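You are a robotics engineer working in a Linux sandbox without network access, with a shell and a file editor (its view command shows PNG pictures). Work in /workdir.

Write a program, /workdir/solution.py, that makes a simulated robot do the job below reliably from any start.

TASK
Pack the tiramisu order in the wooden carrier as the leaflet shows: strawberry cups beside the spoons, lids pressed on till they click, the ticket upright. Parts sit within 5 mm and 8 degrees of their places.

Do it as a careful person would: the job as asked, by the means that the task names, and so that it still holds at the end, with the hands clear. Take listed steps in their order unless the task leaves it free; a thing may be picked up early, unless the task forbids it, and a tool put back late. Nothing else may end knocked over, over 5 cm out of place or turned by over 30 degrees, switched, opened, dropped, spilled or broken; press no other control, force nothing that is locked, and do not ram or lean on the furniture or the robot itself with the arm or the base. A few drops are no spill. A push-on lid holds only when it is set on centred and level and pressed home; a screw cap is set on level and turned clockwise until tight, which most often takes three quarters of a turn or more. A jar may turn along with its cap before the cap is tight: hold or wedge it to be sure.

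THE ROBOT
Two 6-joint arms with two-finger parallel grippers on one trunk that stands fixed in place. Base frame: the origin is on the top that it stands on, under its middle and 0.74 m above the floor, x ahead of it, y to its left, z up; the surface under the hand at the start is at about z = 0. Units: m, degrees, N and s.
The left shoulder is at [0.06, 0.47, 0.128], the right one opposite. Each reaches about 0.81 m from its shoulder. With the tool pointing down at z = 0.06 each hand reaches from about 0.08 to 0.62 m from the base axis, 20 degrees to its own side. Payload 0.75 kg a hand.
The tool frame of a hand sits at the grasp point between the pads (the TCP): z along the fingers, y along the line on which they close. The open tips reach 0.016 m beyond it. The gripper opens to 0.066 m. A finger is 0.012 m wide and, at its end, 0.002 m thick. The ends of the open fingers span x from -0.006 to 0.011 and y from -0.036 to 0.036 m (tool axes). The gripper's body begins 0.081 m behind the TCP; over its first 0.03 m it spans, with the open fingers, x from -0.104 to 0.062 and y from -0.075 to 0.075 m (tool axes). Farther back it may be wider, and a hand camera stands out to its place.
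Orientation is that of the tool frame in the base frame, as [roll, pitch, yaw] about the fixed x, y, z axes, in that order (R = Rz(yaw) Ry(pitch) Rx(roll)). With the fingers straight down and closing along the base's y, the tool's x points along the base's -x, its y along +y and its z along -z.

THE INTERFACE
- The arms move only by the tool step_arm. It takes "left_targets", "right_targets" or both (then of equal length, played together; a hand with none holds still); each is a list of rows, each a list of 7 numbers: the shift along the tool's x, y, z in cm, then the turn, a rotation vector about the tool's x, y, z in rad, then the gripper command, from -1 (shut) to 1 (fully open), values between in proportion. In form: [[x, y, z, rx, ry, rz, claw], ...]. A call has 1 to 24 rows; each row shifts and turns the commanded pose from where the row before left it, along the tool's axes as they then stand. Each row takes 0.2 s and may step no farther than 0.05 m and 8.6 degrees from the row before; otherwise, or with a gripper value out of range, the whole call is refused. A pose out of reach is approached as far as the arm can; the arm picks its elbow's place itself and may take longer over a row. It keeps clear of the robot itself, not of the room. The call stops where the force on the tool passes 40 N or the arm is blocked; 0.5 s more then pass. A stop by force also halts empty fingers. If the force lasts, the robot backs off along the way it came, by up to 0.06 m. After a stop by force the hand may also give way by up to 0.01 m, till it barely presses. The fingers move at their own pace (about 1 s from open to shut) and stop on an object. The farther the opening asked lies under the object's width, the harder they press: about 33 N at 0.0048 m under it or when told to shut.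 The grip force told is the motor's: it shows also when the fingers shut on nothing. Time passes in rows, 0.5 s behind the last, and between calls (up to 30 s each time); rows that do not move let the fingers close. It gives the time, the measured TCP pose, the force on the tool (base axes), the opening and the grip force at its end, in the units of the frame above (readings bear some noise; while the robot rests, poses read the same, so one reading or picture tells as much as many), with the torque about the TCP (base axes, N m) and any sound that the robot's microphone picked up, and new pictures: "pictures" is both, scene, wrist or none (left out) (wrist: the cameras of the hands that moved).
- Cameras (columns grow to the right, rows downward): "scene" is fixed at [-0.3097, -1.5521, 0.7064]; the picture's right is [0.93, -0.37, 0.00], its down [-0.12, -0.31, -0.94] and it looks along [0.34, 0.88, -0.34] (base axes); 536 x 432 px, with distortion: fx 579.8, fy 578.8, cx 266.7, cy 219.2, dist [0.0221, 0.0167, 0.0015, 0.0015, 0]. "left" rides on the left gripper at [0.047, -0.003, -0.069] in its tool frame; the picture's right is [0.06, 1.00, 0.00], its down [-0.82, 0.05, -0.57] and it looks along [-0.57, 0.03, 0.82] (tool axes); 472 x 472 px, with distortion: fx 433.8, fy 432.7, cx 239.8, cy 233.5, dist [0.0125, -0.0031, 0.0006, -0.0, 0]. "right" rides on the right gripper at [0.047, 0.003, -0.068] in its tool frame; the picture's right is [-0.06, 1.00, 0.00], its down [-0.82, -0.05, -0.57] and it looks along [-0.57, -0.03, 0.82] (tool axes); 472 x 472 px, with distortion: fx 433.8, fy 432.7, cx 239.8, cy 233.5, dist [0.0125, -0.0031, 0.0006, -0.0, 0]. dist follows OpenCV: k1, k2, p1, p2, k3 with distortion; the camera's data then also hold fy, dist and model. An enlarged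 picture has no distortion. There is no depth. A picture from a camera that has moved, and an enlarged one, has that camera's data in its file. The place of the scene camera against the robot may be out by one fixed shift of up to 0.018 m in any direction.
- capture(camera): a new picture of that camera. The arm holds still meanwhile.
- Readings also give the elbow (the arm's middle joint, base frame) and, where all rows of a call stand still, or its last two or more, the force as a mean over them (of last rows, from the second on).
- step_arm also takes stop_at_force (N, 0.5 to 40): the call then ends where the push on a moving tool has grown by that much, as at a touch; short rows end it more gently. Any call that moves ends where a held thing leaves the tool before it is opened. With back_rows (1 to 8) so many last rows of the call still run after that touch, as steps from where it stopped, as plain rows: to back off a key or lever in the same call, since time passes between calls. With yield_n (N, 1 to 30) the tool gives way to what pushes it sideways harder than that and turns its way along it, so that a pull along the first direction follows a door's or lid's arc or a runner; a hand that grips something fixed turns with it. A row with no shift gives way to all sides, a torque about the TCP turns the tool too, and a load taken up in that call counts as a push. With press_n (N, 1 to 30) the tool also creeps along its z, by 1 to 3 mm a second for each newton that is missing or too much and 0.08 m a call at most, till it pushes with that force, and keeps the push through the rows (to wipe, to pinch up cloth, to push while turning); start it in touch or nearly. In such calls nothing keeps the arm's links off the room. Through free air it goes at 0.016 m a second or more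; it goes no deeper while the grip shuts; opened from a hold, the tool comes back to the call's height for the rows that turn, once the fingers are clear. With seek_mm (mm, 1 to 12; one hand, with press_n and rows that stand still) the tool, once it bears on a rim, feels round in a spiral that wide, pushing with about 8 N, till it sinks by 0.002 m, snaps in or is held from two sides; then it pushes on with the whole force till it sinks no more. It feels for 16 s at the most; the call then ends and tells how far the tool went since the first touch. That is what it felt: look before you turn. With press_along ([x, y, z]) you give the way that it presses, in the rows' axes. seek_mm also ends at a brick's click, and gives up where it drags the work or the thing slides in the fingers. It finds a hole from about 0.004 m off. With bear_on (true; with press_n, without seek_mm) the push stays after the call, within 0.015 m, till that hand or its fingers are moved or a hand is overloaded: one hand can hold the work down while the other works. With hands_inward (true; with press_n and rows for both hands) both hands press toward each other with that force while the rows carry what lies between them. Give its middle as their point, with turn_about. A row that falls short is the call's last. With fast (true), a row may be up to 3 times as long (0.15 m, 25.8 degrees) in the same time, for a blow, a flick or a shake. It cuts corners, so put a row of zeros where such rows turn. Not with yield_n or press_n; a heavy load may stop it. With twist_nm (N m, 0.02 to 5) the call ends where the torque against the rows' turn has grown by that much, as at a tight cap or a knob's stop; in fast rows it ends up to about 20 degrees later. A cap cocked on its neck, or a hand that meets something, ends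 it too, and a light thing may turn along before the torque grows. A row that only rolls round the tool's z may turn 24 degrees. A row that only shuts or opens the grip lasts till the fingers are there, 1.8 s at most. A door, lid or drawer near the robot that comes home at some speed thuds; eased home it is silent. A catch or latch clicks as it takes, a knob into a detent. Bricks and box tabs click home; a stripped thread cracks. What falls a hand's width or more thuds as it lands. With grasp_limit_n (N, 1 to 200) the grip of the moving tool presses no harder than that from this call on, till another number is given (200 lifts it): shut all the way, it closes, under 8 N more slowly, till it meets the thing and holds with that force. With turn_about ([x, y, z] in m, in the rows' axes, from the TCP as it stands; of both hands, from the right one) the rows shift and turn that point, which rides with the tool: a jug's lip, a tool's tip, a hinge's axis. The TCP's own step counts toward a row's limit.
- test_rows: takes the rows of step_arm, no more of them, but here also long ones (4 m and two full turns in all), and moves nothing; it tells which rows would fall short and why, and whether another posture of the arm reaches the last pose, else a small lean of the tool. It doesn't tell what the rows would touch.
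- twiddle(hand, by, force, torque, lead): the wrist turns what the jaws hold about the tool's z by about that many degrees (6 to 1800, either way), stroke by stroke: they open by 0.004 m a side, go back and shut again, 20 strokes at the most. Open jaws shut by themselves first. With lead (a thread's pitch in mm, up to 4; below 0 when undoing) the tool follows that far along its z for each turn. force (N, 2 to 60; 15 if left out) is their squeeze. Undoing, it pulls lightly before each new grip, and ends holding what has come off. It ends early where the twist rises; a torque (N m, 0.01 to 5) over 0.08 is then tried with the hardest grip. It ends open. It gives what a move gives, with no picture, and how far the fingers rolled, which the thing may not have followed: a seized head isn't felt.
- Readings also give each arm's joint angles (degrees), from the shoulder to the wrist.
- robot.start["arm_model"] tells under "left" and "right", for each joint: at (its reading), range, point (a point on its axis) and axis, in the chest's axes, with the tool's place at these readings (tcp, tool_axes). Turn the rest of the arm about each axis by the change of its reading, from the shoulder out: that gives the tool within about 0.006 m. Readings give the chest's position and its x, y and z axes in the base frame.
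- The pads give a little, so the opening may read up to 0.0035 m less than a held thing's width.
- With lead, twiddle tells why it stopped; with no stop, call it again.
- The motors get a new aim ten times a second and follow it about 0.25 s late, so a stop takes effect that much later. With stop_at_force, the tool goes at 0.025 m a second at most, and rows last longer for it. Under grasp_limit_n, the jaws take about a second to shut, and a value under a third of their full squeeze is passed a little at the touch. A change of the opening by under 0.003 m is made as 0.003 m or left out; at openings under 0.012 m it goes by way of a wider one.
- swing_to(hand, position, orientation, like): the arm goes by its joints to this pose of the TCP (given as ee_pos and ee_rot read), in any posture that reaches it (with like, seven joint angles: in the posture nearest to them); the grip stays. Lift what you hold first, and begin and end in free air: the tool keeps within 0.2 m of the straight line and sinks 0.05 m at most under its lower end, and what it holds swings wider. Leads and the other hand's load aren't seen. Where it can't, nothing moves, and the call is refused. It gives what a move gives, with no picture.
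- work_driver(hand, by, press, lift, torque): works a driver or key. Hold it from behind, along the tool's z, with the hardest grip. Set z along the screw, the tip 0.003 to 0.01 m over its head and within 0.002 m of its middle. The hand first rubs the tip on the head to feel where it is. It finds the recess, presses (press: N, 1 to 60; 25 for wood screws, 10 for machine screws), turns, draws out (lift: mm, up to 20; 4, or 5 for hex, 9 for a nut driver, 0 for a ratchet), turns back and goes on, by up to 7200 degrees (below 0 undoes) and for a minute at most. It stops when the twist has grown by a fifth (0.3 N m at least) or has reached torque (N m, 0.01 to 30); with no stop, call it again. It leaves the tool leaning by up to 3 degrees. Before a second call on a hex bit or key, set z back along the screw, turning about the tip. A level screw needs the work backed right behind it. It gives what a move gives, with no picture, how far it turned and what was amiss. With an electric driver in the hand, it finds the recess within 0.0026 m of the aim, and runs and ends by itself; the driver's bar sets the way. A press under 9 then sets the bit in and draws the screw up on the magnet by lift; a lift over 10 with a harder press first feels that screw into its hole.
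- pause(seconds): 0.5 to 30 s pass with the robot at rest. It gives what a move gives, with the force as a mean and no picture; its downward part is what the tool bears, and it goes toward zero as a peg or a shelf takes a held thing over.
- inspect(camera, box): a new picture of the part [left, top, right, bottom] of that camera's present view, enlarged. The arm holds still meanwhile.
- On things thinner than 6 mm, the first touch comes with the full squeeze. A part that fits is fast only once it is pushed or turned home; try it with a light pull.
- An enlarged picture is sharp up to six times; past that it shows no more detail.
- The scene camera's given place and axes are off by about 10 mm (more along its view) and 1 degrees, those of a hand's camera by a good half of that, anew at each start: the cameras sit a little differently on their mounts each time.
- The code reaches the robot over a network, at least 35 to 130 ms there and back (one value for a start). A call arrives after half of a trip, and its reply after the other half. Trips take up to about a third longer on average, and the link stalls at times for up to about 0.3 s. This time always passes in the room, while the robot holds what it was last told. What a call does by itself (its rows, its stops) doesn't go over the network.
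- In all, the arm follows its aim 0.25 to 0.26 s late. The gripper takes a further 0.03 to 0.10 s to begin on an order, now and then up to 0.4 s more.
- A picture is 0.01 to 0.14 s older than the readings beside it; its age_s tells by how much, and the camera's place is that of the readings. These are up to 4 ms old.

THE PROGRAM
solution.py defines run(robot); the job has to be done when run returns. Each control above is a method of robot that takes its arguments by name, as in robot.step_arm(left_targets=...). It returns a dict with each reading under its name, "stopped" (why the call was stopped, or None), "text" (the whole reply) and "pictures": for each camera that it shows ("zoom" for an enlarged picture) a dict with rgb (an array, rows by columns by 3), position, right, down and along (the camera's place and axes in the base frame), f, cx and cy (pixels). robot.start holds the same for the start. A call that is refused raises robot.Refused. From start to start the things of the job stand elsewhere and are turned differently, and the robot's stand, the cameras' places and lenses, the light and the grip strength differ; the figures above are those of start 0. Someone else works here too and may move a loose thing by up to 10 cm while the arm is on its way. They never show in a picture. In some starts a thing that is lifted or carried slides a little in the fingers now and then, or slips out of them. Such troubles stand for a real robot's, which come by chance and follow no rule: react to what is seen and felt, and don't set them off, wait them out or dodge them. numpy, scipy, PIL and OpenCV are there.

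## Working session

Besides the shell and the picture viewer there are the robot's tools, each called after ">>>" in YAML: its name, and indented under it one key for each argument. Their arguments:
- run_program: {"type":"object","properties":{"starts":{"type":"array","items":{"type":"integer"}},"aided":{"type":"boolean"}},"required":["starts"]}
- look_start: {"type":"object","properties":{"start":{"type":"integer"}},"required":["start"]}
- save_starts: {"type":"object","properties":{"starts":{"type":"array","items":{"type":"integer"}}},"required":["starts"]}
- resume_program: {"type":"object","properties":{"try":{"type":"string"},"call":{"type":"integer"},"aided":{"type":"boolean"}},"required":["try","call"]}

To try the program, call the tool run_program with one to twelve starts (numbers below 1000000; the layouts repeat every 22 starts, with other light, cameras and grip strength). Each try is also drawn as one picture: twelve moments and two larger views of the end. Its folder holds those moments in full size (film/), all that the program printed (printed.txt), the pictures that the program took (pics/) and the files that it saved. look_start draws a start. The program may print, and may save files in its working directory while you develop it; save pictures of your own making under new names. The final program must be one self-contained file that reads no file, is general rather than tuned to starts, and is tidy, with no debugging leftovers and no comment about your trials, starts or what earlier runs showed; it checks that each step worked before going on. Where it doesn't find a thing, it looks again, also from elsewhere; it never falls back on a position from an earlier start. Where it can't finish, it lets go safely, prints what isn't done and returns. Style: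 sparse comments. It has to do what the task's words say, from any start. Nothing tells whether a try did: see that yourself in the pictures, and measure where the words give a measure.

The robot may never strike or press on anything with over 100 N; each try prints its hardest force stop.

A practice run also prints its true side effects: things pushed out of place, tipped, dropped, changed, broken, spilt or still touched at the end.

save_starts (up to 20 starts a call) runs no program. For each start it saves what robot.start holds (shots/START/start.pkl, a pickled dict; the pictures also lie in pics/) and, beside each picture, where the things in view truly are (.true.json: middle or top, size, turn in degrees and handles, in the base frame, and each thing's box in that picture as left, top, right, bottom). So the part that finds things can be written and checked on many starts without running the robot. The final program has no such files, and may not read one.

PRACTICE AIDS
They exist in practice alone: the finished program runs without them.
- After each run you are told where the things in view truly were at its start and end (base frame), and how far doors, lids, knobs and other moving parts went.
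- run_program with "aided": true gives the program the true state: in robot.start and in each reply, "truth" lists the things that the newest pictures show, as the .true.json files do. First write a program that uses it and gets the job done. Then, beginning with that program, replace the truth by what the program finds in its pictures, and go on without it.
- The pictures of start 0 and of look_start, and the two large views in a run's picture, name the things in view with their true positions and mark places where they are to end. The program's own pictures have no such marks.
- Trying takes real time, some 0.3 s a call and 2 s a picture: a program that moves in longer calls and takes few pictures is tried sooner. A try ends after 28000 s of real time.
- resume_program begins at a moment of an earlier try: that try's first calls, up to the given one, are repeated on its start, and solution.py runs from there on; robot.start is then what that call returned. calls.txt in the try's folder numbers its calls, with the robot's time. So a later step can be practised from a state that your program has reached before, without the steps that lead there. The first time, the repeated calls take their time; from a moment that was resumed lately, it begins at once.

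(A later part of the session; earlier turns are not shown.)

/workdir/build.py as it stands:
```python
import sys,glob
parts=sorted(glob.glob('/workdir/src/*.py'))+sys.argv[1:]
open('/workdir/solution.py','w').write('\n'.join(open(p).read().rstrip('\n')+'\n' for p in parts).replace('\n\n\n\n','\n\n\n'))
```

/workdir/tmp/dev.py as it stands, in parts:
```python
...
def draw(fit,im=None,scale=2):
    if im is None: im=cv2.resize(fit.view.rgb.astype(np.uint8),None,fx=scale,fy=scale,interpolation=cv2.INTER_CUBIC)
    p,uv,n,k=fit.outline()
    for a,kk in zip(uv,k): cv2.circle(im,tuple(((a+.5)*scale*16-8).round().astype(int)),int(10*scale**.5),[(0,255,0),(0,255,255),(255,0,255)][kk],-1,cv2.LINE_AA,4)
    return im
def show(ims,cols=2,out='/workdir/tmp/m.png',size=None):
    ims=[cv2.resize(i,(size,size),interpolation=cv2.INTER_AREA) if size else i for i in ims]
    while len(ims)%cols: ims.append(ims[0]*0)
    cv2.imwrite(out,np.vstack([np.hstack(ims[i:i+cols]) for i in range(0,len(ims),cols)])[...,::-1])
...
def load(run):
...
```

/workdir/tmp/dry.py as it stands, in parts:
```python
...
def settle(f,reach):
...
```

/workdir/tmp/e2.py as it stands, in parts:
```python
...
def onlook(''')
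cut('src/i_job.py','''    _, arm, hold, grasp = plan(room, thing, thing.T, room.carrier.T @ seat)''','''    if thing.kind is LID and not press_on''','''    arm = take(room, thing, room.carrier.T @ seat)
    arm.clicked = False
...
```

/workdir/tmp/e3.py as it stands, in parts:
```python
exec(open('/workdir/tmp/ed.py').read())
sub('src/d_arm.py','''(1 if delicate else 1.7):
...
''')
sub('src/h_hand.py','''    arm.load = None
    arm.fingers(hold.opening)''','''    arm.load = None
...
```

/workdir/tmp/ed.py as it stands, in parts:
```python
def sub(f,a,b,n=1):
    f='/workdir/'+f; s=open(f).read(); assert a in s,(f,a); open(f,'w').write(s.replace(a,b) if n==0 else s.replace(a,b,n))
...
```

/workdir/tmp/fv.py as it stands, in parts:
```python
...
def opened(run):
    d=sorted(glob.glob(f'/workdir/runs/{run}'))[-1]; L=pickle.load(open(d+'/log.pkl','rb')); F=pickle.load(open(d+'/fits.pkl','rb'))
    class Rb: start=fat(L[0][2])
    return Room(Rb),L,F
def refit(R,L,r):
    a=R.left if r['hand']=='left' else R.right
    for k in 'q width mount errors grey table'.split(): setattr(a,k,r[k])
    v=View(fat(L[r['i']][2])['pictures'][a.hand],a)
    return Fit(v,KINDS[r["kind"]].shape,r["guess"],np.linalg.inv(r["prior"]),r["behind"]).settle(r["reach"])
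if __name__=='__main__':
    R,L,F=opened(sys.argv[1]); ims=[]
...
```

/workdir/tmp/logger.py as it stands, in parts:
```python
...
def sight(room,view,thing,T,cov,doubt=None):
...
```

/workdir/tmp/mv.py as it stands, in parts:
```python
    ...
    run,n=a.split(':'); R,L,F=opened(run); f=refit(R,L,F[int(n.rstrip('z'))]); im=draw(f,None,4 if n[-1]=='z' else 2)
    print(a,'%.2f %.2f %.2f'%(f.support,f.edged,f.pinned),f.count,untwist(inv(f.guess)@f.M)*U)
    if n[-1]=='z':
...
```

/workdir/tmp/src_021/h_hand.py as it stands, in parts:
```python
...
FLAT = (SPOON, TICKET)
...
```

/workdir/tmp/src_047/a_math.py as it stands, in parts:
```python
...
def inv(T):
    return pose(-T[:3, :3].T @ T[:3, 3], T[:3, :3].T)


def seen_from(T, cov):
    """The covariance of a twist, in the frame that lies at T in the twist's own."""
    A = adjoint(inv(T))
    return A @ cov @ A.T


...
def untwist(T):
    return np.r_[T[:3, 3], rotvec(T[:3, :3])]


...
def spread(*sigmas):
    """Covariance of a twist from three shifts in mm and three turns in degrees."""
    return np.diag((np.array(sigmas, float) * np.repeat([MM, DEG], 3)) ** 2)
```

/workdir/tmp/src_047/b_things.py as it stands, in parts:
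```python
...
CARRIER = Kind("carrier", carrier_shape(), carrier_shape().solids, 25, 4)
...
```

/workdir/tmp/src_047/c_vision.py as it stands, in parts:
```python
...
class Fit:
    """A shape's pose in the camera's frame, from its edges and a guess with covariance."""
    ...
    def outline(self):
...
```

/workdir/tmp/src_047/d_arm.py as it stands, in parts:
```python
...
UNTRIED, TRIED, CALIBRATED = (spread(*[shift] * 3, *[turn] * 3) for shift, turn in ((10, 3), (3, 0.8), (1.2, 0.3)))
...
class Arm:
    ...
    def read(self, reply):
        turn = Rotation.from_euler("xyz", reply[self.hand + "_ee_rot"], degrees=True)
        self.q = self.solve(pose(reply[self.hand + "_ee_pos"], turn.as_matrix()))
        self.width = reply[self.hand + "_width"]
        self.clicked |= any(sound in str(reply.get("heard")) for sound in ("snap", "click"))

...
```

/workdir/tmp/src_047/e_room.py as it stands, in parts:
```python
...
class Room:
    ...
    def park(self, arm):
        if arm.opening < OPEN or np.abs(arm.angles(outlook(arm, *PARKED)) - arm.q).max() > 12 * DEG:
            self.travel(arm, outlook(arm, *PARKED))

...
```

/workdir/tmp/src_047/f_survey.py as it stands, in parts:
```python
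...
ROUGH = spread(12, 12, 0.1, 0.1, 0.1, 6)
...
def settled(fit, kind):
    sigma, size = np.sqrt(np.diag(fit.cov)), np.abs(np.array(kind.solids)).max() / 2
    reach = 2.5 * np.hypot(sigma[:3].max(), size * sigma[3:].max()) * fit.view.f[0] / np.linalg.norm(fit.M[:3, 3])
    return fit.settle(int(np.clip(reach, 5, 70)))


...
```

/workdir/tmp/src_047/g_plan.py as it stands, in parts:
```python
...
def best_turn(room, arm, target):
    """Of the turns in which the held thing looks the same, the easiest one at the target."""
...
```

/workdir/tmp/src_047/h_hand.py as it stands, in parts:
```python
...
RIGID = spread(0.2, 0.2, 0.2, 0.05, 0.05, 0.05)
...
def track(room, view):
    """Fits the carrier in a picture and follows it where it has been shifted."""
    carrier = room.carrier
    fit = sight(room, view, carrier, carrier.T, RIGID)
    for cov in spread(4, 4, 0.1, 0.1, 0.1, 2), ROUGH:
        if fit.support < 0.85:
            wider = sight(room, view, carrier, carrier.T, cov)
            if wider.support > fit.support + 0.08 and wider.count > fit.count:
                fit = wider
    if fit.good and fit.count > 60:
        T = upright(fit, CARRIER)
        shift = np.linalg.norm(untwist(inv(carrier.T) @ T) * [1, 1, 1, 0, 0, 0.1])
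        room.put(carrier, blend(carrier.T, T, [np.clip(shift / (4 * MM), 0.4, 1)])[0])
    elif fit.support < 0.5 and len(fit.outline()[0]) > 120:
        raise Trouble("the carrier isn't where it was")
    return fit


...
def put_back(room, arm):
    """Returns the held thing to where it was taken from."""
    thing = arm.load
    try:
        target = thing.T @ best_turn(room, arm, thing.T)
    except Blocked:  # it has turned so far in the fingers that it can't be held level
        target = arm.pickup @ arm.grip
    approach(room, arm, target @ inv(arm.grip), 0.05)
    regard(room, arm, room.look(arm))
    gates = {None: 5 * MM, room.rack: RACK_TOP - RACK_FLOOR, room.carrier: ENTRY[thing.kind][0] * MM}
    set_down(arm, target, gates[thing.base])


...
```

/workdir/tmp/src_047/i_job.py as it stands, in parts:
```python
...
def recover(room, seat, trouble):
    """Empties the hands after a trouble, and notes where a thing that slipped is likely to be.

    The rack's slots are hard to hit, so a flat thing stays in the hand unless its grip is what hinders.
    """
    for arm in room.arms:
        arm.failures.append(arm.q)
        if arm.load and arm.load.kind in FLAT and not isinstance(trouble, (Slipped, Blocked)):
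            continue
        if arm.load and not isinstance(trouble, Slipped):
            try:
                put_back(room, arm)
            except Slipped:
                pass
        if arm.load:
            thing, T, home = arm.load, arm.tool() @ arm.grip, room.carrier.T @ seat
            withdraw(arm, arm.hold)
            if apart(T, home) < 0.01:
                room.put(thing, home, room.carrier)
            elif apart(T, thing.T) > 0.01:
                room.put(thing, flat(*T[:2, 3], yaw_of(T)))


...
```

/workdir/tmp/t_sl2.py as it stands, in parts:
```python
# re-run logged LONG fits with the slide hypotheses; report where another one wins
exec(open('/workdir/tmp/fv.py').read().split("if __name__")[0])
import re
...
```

```bash
cd /workdir; cat src/f_survey.py
```

```text
# ---------------------------------------------------------------- finding things

STILL = spread(2, 2, 0.1, 0.1, 0.1, 1.5)
ROUGH = spread(12, 12, 0.1, 0.1, 0.1, 6)
TABLE = ((0.0, 0.66), (-0.62, 0.68))


def expect(room, view, thing, T, cov, doubt=None, partner_at=None):
    """A fit, not yet settled, of a thing near the pose T."""
    arm, back = view.arm, inv(view.camera)
    if doubt is None:  # an arm reckons best near the carrier, on which it is calibrated
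        doubt = arm.doubt * (1 if room.carrier.T is None else 1 + (apart(T, room.carrier.T) / 0.3) ** 2)
    cov = cov + seen_from(arm.mount @ back @ T, doubt)
    screens = [(solids, back @ P, thing.kind is SPOON and solids is SPOON.solids)
               for solids, _, P in room.obstacles(arm, thing, partner_at=partner_at)]
    if arm.load not in (None, thing):
        screens.append((arm.load.kind.solids, inv(arm.mount) @ arm.grip, False))
    return Fit(view, thing.kind.shape, back @ T, cov, screens)


def settled(fit, kind):
    sigma, size = np.sqrt(np.diag(fit.cov)), np.abs(np.array(kind.solids)).max() / 2
    reach = 2.5 * np.hypot(sigma[:3].max(), size * sigma[3:].max()) * fit.view.f[0] / np.linalg.norm(fit.M[:3, 3])
    return fit.settle(int(np.clip(reach, 5, 70)))


def sight(room, view, thing, T, cov, doubt=None):
    """Fits a thing near the pose T.

    A long part's sides match anywhere along it, so it is tried further on too, unless the carrier shades its ends.
    """
    fit = settled(expect(room, view, thing, T, cov, doubt), thing.kind)
    if thing.kind in LONG and fit.support < 0.93 and np.linalg.norm((T - room.carrier.T)[:3, 3]) > 0.035:
        others = [settled(expect(room, view, thing, T @ flat(x, 0), cov + spread(5, 0, 0, 0, 0, 0), doubt), thing.kind)
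                  for x in np.linspace(-0.065, 0.065, 10)]
        other = max(others, key=lambda other: other.count * other.support ** 2)
        if other.good and other.count > fit.count and other.support > fit.support + 0.07:
            other.guess = fit.guess
            return other
    return fit


def upright(fit, kind):
    """The pose on the table of a thing that a fit has found."""
    middle = carry(fit.T, UP * kind.height)
    return flat(*middle[:2], 0 if kind.round else yaw_of(fit.T))


def coverage(view, kind, T):
    """The share of a part's corners that lie in a view."""
    corners = np.reshape([list(itertools.product(*solid.T)) for solid in kind.solids], (-1, 3))
    here = carry(inv(view.camera) @ T, corners)
    return (view.shows(view.project(here)) & (here[:, 2] > 0.02)).mean()


def best_views(views, kind, T, count):
    """The views that show the most of a part, from the nearest."""
    def merit(view):
        return coverage(view, kind, T) ** 2 / np.linalg.norm((view.camera - T)[:3, 3])
    return [view for view in sorted(views, key=merit, reverse=True)[:count] if coverage(view, kind, T) > 0.3]


def plan_view(views, tint, z, xs, ys):
    """The level z seen from above: how much each spot looks like that material, -0.5 to 0.5."""
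    points = np.stack([*np.meshgrid(xs, ys), np.full((len(ys), len(xs)), z)], -1).reshape(-1, 3)
    total, weight = np.zeros(len(points)), np.full(len(points), 1e-6)
    for view in views:
        camera = view.camera
        here = carry(inv(camera), points)
        uv = view.project(here)
        w = view.shows(uv) * (here[:, 2] > 0.02) * ((camera[2, 3] - z) / np.linalg.norm(here, axis=1)) ** 4
        total += w * (sample(view.map(tint), uv.reshape(len(ys), len(xs), 2)).ravel() - 0.5)
        weight += w
    return (total / weight).reshape(len(ys), len(xs)).astype(np.float32)


def candidates(views, kind, area, count, pitch=4 * MM):
    """Likely poses of a part in an area, the best first, by its footprint."""
    reach = int(np.abs(np.array(kind.solids)[:, :, :2]).max() * 1.45 / pitch) + 5
    xs, ys = (np.arange(low - reach * pitch, high + reach * pitch, pitch) for low, high in area)
    image = plan_view(views, "wood or card" if kind is CARRIER else kind.shape.tint, kind.height, xs, ys)
    steps = np.arange(-reach, reach + 1) * pitch
    grid = np.stack(np.meshgrid(steps, steps, [0.0]), -1)[:, :, 0]
    outline = [solid * [1, 1, 0] + [[0, 0, -1], [0, 0, 1]] for solid in kind.solids]
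    yaws = np.arange(-40, 41, 4) if kind is LEAFLET else np.arange(0, 1 if kind.round else 180, 4)
    scores = []
    for yaw in yaws * DEG:
        away = np.min([distance(solid, grid @ about(2, yaw), kind.round) for solid in outline], axis=0)
        inside, outside = away < -2 * MM, (away > 3 * MM) & (away < 15 * MM)
        template = (inside / inside.sum() - outside / outside.sum()).astype(np.float32)
        scores.append(cv2.matchTemplate(image, template, cv2.TM_CCORR))
    score, which, found = np.max(scores, axis=0), np.argmax(scores, axis=0), []
    while len(found) < count and score.max() > 0.25:
        row, column = np.unravel_index(score.argmax(), score.shape)
        found.append(flat(xs[column + reach], ys[row + reach], yaws[which[row, column]] * DEG))
        cv2.circle(score, (int(column), int(row)), max(10, reach // 2), 0, -1)
    return found


def confirm(room, thing, views, guesses, cov):
    """Takes the guess that the views bear out best as the thing's pose."""
    kind = thing.kind
    views = best_views(views, kind, guesses[0], 3)
    trials = [[sight(room, view, thing, T, cov) for view in views] for T in guesses]
    fits = max(trials, key=lambda fits: sum(fit.count * fit.support for fit in fits))
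    for fit in fits:
        if fit.good and np.linalg.eigvalsh(fit.cov[:2, :2])[-1] < (3 * MM) ** 2:
            T = upright(fit, kind)
            twins = [t for t in room.standing(thing) if t.kind.round and kind.round]
            if all(apart(T, t.T) > 0.04 for t in twins):
                room.put(thing, T)
                return True
    return False


def orient_rack(room, views, before):
    """Settles which way round the rack stands: as it did before, or else by the ticket."""
    rack = room.rack
    ways = [rack.T, rack.T @ flat(0, 0, np.pi)]
    if before is not None:
        return room.put(rack, max(ways, key=lambda T: T[:3, 0] @ before[:3, 0]))
    slot = flat(0, RACK_TICKET * MM, 0, TICKET.height)
    xs = np.arange(-0.02, 0.021, 0.004)
    rack.T = max(ways, key=lambda T: plan_view(views, "yellow", slot[2, 3], *((T @ slot)[:2, 3:] + xs)).sum())
    for thing, y in zip(room.all_of(TICKET) + room.all_of(SPOON), (RACK_TICKET,) + RACK_SLOTS):
        room.put(thing, rack.T @ flat(0, y * MM, -np.pi / 2, RACK_FLOOR), rack)


def locate(room, thing, views, anywhere=False):
    """Finds a thing that stands on the table: where it was, or near there, or anywhere."""
    kind, before = thing.kind, thing.T
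    if before is not None and confirm(room, thing, views, [before], STILL):
        return True
    area = TABLE if anywhere or before is None else before[:2, 3:] + [-0.13, 0.13]
    for T in candidates(views, kind, area, 10 if kind.round else 4):
        if confirm(room, thing, views, [T @ flat(0, 0, k * np.pi / 2) for k in range(kind.turns)], ROUGH):
            if kind is RACK:
                orient_rack(room, views, before)
            return True
    return False


def calibrate(arms, fits):
    """Fits both arms' errors to sightings of one part that lies still on the table."""
    count = len(ERROR_SIZES)
    start = np.r_[fits[0].T[:2, 3], yaw_of(fits[0].T)]
    weights = []
    for fit in fits:
        cov = fit.cov + seen_from(fit.view.arm.mount @ fit.M, spread(0.4, 0.4, 0.4, 0.12, 0.12, 0.12))
        weights.append(np.linalg.inv(np.linalg.cholesky(cov)))

    def place(x):
        return flat(*(start + x[2 * count:] * [50 * MM, 50 * MM, 10 * DEG]))

    def misses(x):
        for arm, errors in zip(arms, x[:2 * count].reshape(2, count)):
            arm.errors = errors * ERROR_SIZES
        back = inv(place(x))
        return np.array([weight @ untwist(back @ fit.view.camera @ fit.M) for fit, weight in zip(fits, weights)])

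    x = np.concatenate([arm.errors / ERROR_SIZES for arm in arms] + [np.zeros(3)])
    for tolerance in (1e6, 100, 25, 15):
        miss = misses(x)
        trust = 1 / np.sqrt(1 + (miss ** 2).sum(1, keepdims=True) / tolerance)
        J = np.array([((misses(x + step) - miss) * trust).ravel() * 1e3 for step in np.eye(len(x)) * 1e-3]).T
        x = x - np.linalg.solve(J.T @ J + np.eye(len(x)), J.T @ (miss * trust).ravel() + x)
    misses(x)
    return place(x)


def scan(room, arm, outlooks, opening=OPEN):
    room.park(arm.partner)
    views = []
    for place in outlooks:
        room.travel(arm, outlook(arm, *place), opening)
        views.append(room.look(arm))
    return views


def find_mount(arm, views):
    """Finds the camera's place on the hand from the fingers, which stay put in its pictures; False if it can't."""
    view = View({**views[0].picture, "rgb": np.mean([view.picture["rgb"] for view in views], axis=0)}, arm)
    view.free[2:-2, 3:-2] = True
    told = arm.mount
    cov = seen_from(inv(told), spread(6, 6, 6, 0.35, 0.35, 0.35))
    fits = [Fit(view, Fingers(view.width), inv(told @ pose(UP * depth * MM)), cov).settle(70)
            for depth in range(-30, 31, 6)]
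    best = max(fits, key=lambda fit: fit.count * fit.support)
    found = best.support > 0.6 and best.count >= 55
    if found:
        arm.mount = inv(best.M)
    return found


def first_scan(room, arm):
    """Looks over the table, and learns from those pictures how the camera sits and sees."""
    views = scan(room, arm, OUTLOOKS)
    # a camera that sits far forward has both fingers in sight only when they are partly shut
    if not (find_mount(arm, views) or find_mount(arm, scan(room, arm, OTHER_OUTLOOKS, 42 * MM))):
        raise Trouble(f"the {arm.hand} camera doesn't find its fingers")
    arm.grey = np.median([view.grey for view in views], axis=0)
    arm.table = np.median([view.table for view in views])
    for view in views:
        view.develop()
    return views


def spot_carrier(room, view, doubt):
    """Fits the carrier in a view whose arm may be far off in its reckoning."""
    carrier = room.carrier
    fits = [sight(room, view, carrier, carrier.T, STILL, doubt)]
    if fits[0].support < 0.9:
        for T in candidates([view], CARRIER, carrier.T[:2, 3:] + [-0.13, 0.13], 1):
            quarters = np.round((yaw_of(carrier.T) - yaw_of(T)) / (np.pi / 2))
            fits.append(sight(room, view, carrier, T @ flat(0, 0, quarters * np.pi / 2), STILL, doubt))
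        fits += [sight(room, view, carrier, fit.T, STILL, doubt) for fit in fits if fit.support > 0.3]
    return max(fits, key=lambda fit: fit.count * fit.support)


def calibrate_on_carrier(room, views, needed):
    """Calibrates the arms, on the clearest sightings first; False unless so many of each camera's then agree."""
    carrier = room.carrier
    for doubt, least in (UNTRIED, 0.8), (TRIED, 0.7), (CALIBRATED, 0.7):
        fits = [spot_carrier(room, view, doubt) for view in views if coverage(view, CARRIER, carrier.T) > 0.1]
        fits = [fit for fit in fits if fit.support > least and fit.count > 80]
        if {fit.view.arm for fit in fits} != set(room.arms):
            return False
        carrier.T = calibrate(room.arms, fits)
    agreed = [fit.view.arm for fit in fits if np.linalg.norm((fit.T - carrier.T)[:3, 3]) < 5 * MM]
    return all(agreed.count(arm) >= needed for arm in room.arms)


def understand(room, views, doubt):
    """Finds all that the views show, given how far the arms' reckoning may be off."""
    for arm in room.arms:
        arm.doubt = doubt
    for T in candidates(views, LEAFLET, TABLE, 1):
        room.leaflet.T = T @ pose((-5 * MM, 0, 0), about(1, 27 * DEG))  # it leans back
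    for thing in room.all_of(RACK, ICE, HOLDER, STRAWBERRY, COFFEE, LID):
        locate(room, thing, views)
    return room.leaflet.T is not None and room.rack.T is not None


def circle_carrier(room, arm, views):
    """Pictures of the carrier from postures unlike those of the views so far."""
    poses = room.vantages(arm, room.carrier.middle, (0.26, 0.32))
    seen, more = [view.q for view in views if view.arm is arm], []
    for _ in range(min(5, len(poses))):
        seen.append(arm.angles(poses[np.linalg.norm(arm.angles(poses)[:, None] - seen, axis=2).min(1).argmax()]))
        try:
            room.travel(arm, arm.tool(seen[-1]))
        except Blocked:
            continue
        more.append(room.look(arm))
    room.park(arm)
    return more


def survey(room):
    """Finds the things on the table and calibrates both arms on the carrier."""
    views = []
    for again in False, True:
        for arm in room.arms:
            views += scan(room, arm, OTHER_OUTLOOKS) if again else first_scan(room, arm)
        calibrated = locate(room, room.carrier, views) and calibrate_on_carrier(room, views, 1)
        if calibrated and understand(room, views, TRIED):
            break
    if not calibrated:
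        raise Trouble("the cameras don't both find the carrier")
    for _ in range(3):
        for arm in room.arms[::-1]:
            views += circle_carrier(room, arm, views)
        if calibrate_on_carrier(room, views, 4):
            understand(room, views, CALIBRATED)
            return
        locate(room, room.carrier, views[-5:])
    raise Trouble("the cameras don't agree on the carrier")
```

```bash
cd /workdir; cat > tmp/q1.py <<'E'
import sys
sys.argv=['x','053_start153']
src=open('/workdir/tmp/fv.py').read().replace("if __name__=='__main__':","if False:")
exec(src)
R,L,F=opened('053_start153')
r=F[359]
f=refit(R,L,r); v=f.view
print(f.support,f.edged,f.count,v.grey, r['reach'])
for name,extra in (('tried',TRIED),('untried',UNTRIED)):
  for reach in (5,8,12,24,40):
    cov=np.linalg.inv(r['prior'])+seen_from(inv(v.arm.mount@r['guess'])if 0 else v.arm.mount@r['guess'],extra)
    g=Fit(v,f.shape,r['guess'],cov,r['behind']).settle(reach)
    print(name,reach,'%.2f %.2f'%(g.support,g.edged),g.count,(untwist(inv(g.guess)@g.M)*U).round(1))
show([draw(f,None,3)],1,size=1100)
E
python3 tmp/q1.py; grep -n " r carrie" runs/053_start153/out.txt | tail -22 | cut -c1-120
```

```text
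0.362962962962963 0.362962962962963 49 [0.08 0.05] 46
tried 5 0.34 0.34 45 [ 0.1 -0.9 -0.2  0.1  0.1 -0.1]
tried 8 0.33 0.33 44 [ 0.1 -0.9 -0.2  0.1  0.1 -0.1]
tried 12 0.34 0.34 45 [ 0.1 -0.9 -0.2  0.1  0.1 -0.1]
tried 24 0.34 0.34 45 [ 0.1 -0.9 -0.2  0.1  0.1 -0.1]
tried 40 0.34 0.34 45 [ 0.1 -0.9 -0.2  0.1  0.1 -0.1]
untried 5 0.87 0.87 71 [ 0.  -0.  -2.   1.2 -0.2 -0. ]
untried 8 0.86 0.86 70 [ 0.  -0.  -2.   1.2 -0.2 -0. ]
untried 12 0.87 0.87 71 [ 0.  -0.  -1.9  1.2 -0.2 -0. ]
untried 24 0.87 0.87 71 [ 0.  -0.  -1.9  1.2 -0.2 -0. ]
untried 40 0.87 0.87 71 [ 0.  -0.  -1.9  1.2 -0.2 -0. ]
12:  81   154    fit#271 r carrie OK 0.90/0.90 273 [ 0.4 -0.5  0.4 -0.0  0.0  0.1] 
13:  84   156    fit#272 r carrie OK 0.95/0.95 267 [ 0.2  0.0  0.3  0.0  0.0 -0.0] 
18: 101   172    fit#276 r carrie OK 0.99/0.99 225 [-0.1 -0.1  0.2  0.0  0.1  0.0] 
35: 129   211    fit#285 r carrie OK 0.98/0.98 238 [-0.2 -0.7  0.2 -0.0  0.1  0.1] 
36: 132   212    fit#286 r carrie OK 0.97/0.99 271 [-0.1 -0.4  0.6  0.0  0.1  0.0] 
41: 150   229    fit#290 r carrie OK 0.97/0.97 262 [ 0.1 -0.0 -0.0  0.0  0.1 -0.0] 
62: 179   280    fit#303 r carrie OK 0.91/0.92 228 [ 0.5 -0.0 -0.2 -0.1 -0.0  0.0] 
63: 182   282    fit#304 r carrie OK 0.94/0.94 212 [ 0.8  0.0  0.3 -0.1 -0.0  0.1] 
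68: 196   294    fit#308 r carrie OK 0.94/0.94 209 [ 0.6  0.5 -0.1 -0.0 -0.1  0.0] 
90: 226   337    fit#322 r carrie OK 1.00/1.00 101 [ 0.5 -0.8  0.2 -0.1  0.0 -0.0] 
96: 240   349    fit#327 r carrie BAD 0.93/0.93 14 [-0.2 -1.2  0.2  0.0  0.0  0.1] 
112: 269   400    fit#335 r carrie OK 0.81/0.81 113 [ 0.2 -0.9 -0.1 -0.1 -0.0  0.1] 
113: 269   400    fit#336 r carrie OK 0.81/0.81 113 [ 0.3 -0.9 -0.2 -0.1 -0.0  0.1] 
114: 269   400    fit#337 r carrie OK 0.81/0.81 113 [ 0.4 -0.9 -0.1 -0.1 -0.0  0.2] 
115: 272   402    fit#338 r carrie OK 0.97/0.97 113 [-0.0 -0.4 -0.1 -0.1  0.0  0.0] 
120: 285   414    fit#342 r carrie OK 0.97/0.97 112 [ 0.1 -0.4 -0.1 -0.1  0.0  0.1] 
143: 313   461    fit#357 r carrie BAD 0.31/0.31 41 [ 0.3 -0.9 -0.1 -0.0  0.0 -0.0] 
144: 313   461    fit#358 r carrie BAD 0.36/0.36 49 [ 0.3 -0.8 -0.1  0.1 -0.0 -0.2] 
145: 313   461    fit#359 r carrie BAD 0.36/0.36 49 [ 0.3 -0.8 -0.1  0.1 -0.0 -0.2] 
```

```bash
cd /workdir; cat > tmp/q2.py <<'E'
import glob,re,numpy as np
rows=[]
for d in sorted(glob.glob('/workdir/runs/0[345]*/out.txt')):
    L=open(d).read().split('\n')
    for i,l in enumerate(L):
        if 'press_on ->' in l:
            ok='True' in l
            de=[x for x in L[max(0,i-8):i] if 'descend gate 8' in x]
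            pr=[x for x in L[max(0,i-8):i] if '  press [' in x]
            if de:
                h=float(re.findall(r'(-?\d+\.\d)/\d+\.\d',de[-1])[-1])
                rows.append((h,ok,d.split('/')[-2],pr[-1].count('[')-1 if pr else -1))
rows.sort()
h=np.array([r[0] for r in rows]); print(len(h),np.percentile(h,[1,10,50,90,99]))
for r in rows[-25:]: print(r)
print([r for r in rows if not r[1]])
E
python3 tmp/q2.py
cat > tmp/q3.py <<'E'
import sys,os
src=open('/workdir/tmp/fv.py').read().replace("if __name__=='__main__':","if False:")
exec(src)
for d in sorted(glob.glob('/workdir/runs/05[3]*'))+sorted(glob.glob('/workdir/runs/042*')):
    if not os.path.exists(d+'/fits.pkl'): continue
    name=os.path.basename(d)
    R,L,F=opened(name)
    out=open(d+'/out.txt').read()
    for n in range(len(F)-2):
        t=F[n:n+3]
        if all(r['kind']=='carrier' and r['i']==t[0]['i'] for r in t) and 'fit#%d '%n in out and t[0]['reach']<t[1]['reach']<t[2]['reach'] and (t[0]['guess']==t[2]['guess']).all():
            best=max(r['support'] for r in t)
            if best>=0.85: continue
            r=t[0]; f=refit(R,L,r); v=f.view
            cov=np.linalg.inv(r['prior'])+seen_from(v.arm.mount@r['guess'],UNTRIED)
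            g=settled(Fit(v,f.shape,r['guess'],cov,r['behind']),CARRIER)
            print(name,n,'%.2f %3d of %3d -> %.2f %3d'%(best,max(r['count'] for r in t),len(f.outline()[0]),g.support,g.count),(untwist(inv(g.guess)@g.M)*U).round(1), '<<<' if g.support>best+.08 else '')
E
python3 tmp/q3.py 2>&1 | tail -120
```

```text
259 [0.832 1.9   3.8   6.1   7.084]
(6.2, True, '030_start46', 2)
(6.2, True, '035_start68', 2)
(6.2, True, '036_start87', 1)
(6.3, True, '030_start55', 2)
(6.3, True, '042_start92', 3)
(6.3, True, '053_start170', 2)
(6.4, True, '036_start82', 1)
(6.5, True, '030_start51', 2)
(6.5, True, '031_start59', 2)
(6.5, True, '035_start73', 1)
(6.5, True, '053_start168', 2)
(6.6, True, '031_start60', 1)
(6.6, True, '031_start60', 2)
(6.6, True, '042_start96', 2)
(6.6, True, '053_start221', 2)
(6.7, True, '053_start221', 2)
(6.8, True, '053_start170', 1)
(6.8, True, '053_start233', 2)
(6.9, True, '030_start45', 2)
(7.0, True, '036_start82', 2)
(7.0, True, '036_start85', 2)
(7.0, True, '042_start95', 2)
(7.2, True, '031_start65', 2)
(7.2, True, '036_start79', 2)
(8.2, False, '053_start102', 4)
[(8.2, False, '053_start102', 4)]
053_start110 252 0.78 137 of 352 -> 0.78 137 [ 0.1  0.1 -0.2  0.2 -0.1 -0.1] 
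053_start110 305 0.76 115 of 237 -> 0.76 115 [ 0.1 -0.8 -0.4 -0.1  0.   0.3] 
053_start138 231 0.79 146 of 413 -> 0.79 146 [-0.3  0.2  0.7  0.4 -0.2 -0.4] 
053_start138 284 0.83 118 of 227 -> 0.93 131 [-1.   1.5 -2.   1.1 -0.4  0. ] <<<
053_start139 398 0.85 123 of 239 -> 0.85 123 [-0.   0.3  0.3  0.1  0.2  0. ] 
053_start139 404 0.85 122 of 236 -> 0.85 122 [-0.2 -0.4  0.3 -0.   0.1  0.2] 
053_start153 335 0.81 113 of 218 -> 0.81 113 [ 0.1 -1.   0.1 -0.3 -0.1  0.2] 
053_start153 357 0.36  49 of 260 -> 0.87  71 [ 0.1 -0.  -1.9  1.2 -0.2  0. ] <<<
053_start168 345 0.82 117 of 217 -> 0.82 117 [ 0.1 -0.7  0.6 -0.2 -0.   0.2] 
053_start221 239 0.81 104 of 401 -> 0.80 103 [ 0.8  0.8  0.2  0.   0.  -0. ] 
053_start221 295 0.80 140 of 333 -> 0.80 140 [ 0.4  0.2  0.3 -0.1  0.  -0. ] 
053_start221 298 0.77 137 of 337 -> 0.77 137 [ 0.2  0.   0.3 -0.1  0.  -0. ] 
053_start221 305 0.80 136 of 327 -> 0.79 134 [ 0.1  0.1  0.2 -0.  -0.   0. ] 
053_start221 424 0.82 162 of 341 -> 0.82 162 [-0.   0.2 -0.1 -0.2 -0.1  0. ] 
053_start221 432 0.82 150 of 322 -> 0.76 140 [-0.8  1.7 -3.2  0.8 -0.4 -0. ] 
053_start221 498 0.79 153 of 312 -> 0.77 147 [-0.2 -1.   0.5 -0.3  0.1  0.1] 
053_start221 504 0.75 147 of 313 -> 0.74 145 [ 0.  -0.2  0.3 -0.2  0.1  0.2] 
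053_start233 205 0.84 132 of 413 -> 0.85 133 [ 0.5 -0.2 -0.1  0.2 -0.1 -0.1] 
042_start88 286 0.78 115 of 231 -> 0.79 116 [-0.1 -0.1 -0.3 -0.   0.   0.2] 
042_start89 626 0.83 162 of 290 -> 0.83 161 [-0.   0.2  0.8  0.1  0.2  0. ] 
042_start89 632 0.82 160 of 289 -> 0.83 161 [-0.1  0.4  0.7  0.2  0.2  0. ] 
042_start95 297 0.81 115 of 224 -> 0.81 115 [-0.6 -0.1 -0.3 -0.  -0.   0.1] 
042_start95 458 0.80  89 of 157 -> 0.80  88 [ 1.7 -0.2  0.1 -0.   0.1  0.1] 
042_start95 461 0.84 108 of 177 -> 0.82  99 [ 1.2 -0.  -0.1 -0.   0.1  0.2] 
042_start95 467 0.82  83 of 147 -> 0.82  83 [ 0.8 -0.4  0.2 -0.  -0.2 -0. ] 
042_start99 256 0.81 116 of 226 -> 0.81 116 [ 0.1  0.2  0.5 -0.  -0.2  0.1] 
```

```bash
cd /workdir; cat > tmp/e1.py <<'E'
exec(open('/workdir/tmp/ed.py').read())
sub('h_hand.py','''    for cov in spread(4, 4, 0.1, 0.1, 0.1, 2), ROUGH:
        if fit.support < 0.85:
            wider = sight(room, view, carrier, carrier.T, cov)
''','''    for cov, doubt in (spread(4, 4, 0.1, 0.1, 0.1, 2), None), (ROUGH, None), (RIGID, UNTRIED):
        if fit.support < 0.85:
            wider = sight(room, view, carrier, carrier.T, cov, doubt)
''')
sub('h_hand.py','''    thing = arm.load
    try:
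        target = thing.T @ best_turn(room, arm, thing.T)
''','''    thing = arm.load
    room.park(arm.partner)
    try:
        target = thing.T @ best_turn(room, arm, thing.T)
''')
sub('i_job.py','''        arm.failures.append(arm.q)
        if arm.load and arm.load.kind in FLAT''','''        arm.failures.append(arm.q)
    for arm in room.arms:
        if arm.load and arm.load.kind in FLAT''')
E
cat tmp/ed.py; cd src && python3 ../tmp/e1.py; cd ..; diff -r src tmp/src_047; python3 build.py tmp/logger.py; python3 tmp/undef.py
```

```text
def sub(f,a,b,n=1):
    f='/workdir/'+f; s=open(f).read(); assert a in s,(f,a); open(f,'w').write(s.replace(a,b) if n==0 else s.replace(a,b,n))
def cut(f,a,b,new):
    f='/workdir/'+f; s=open(f).read(); i=s.index(a); j=s.index(b,i) if b else len(s); open(f,'w').write(s[:i]+new+s[j:])
undefined set()
used once ['__getattr__']
long [1970, 1974, 1988, 1992, 1993, 1995, 2004, 2014, 2019, 2023]Traceback (most recent call last):
  File "/workdir/src/../tmp/e1.py", line 2, in <module>
    sub('h_hand.py','''    for cov in spread(4, 4, 0.1, 0.1, 0.1, 2), ROUGH:
    ~~~^^^^^^^^^^^^^^^^^^^^^^^^^^^^^^^^^^^^^^^^^^^^^^^^^^^^^^^^^^^^^^^^^^^^^
            if fit.support < 0.85:
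            ^^^^^^^^^^^^^^^^^^^^^^
    ...<3 lines>...
                wider = sight(room, view, carrier, carrier.T, cov, doubt)
                ^^^^^^^^^^^^^^^^^^^^^^^^^^^^^^^^^^^^^^^^^^^^^^^^^^^^^^^^^
    ''')
    ^^^^
  File "<string>", line 2, in sub
FileNotFoundError: [Errno 2] No such file or directory: '/workdir/h_hand.py'
```

```bash
cd /workdir; sed -i "s#sub('h_hand#sub('src/h_hand#; s#sub('i_job#sub('src/i_job#" tmp/e1.py; python3 tmp/e1.py; diff -r src tmp/src_047; python3 build.py tmp/logger.py
```

```text
diff -r src/h_hand.py tmp/src_047/h_hand.py
30c30
<     for cov, doubt in (spread(4, 4, 0.1, 0.1, 0.1, 2), None), (ROUGH, None), (RIGID, UNTRIED):
---
>     for cov in spread(4, 4, 0.1, 0.1, 0.1, 2), ROUGH:
32c32
<             wider = sight(room, view, carrier, carrier.T, cov, doubt)
---
>             wider = sight(room, view, carrier, carrier.T, cov)
277d276
<     room.park(arm.partner)
diff -r src/i_job.py tmp/src_047/i_job.py
115d114
<     for arm in room.arms:
```

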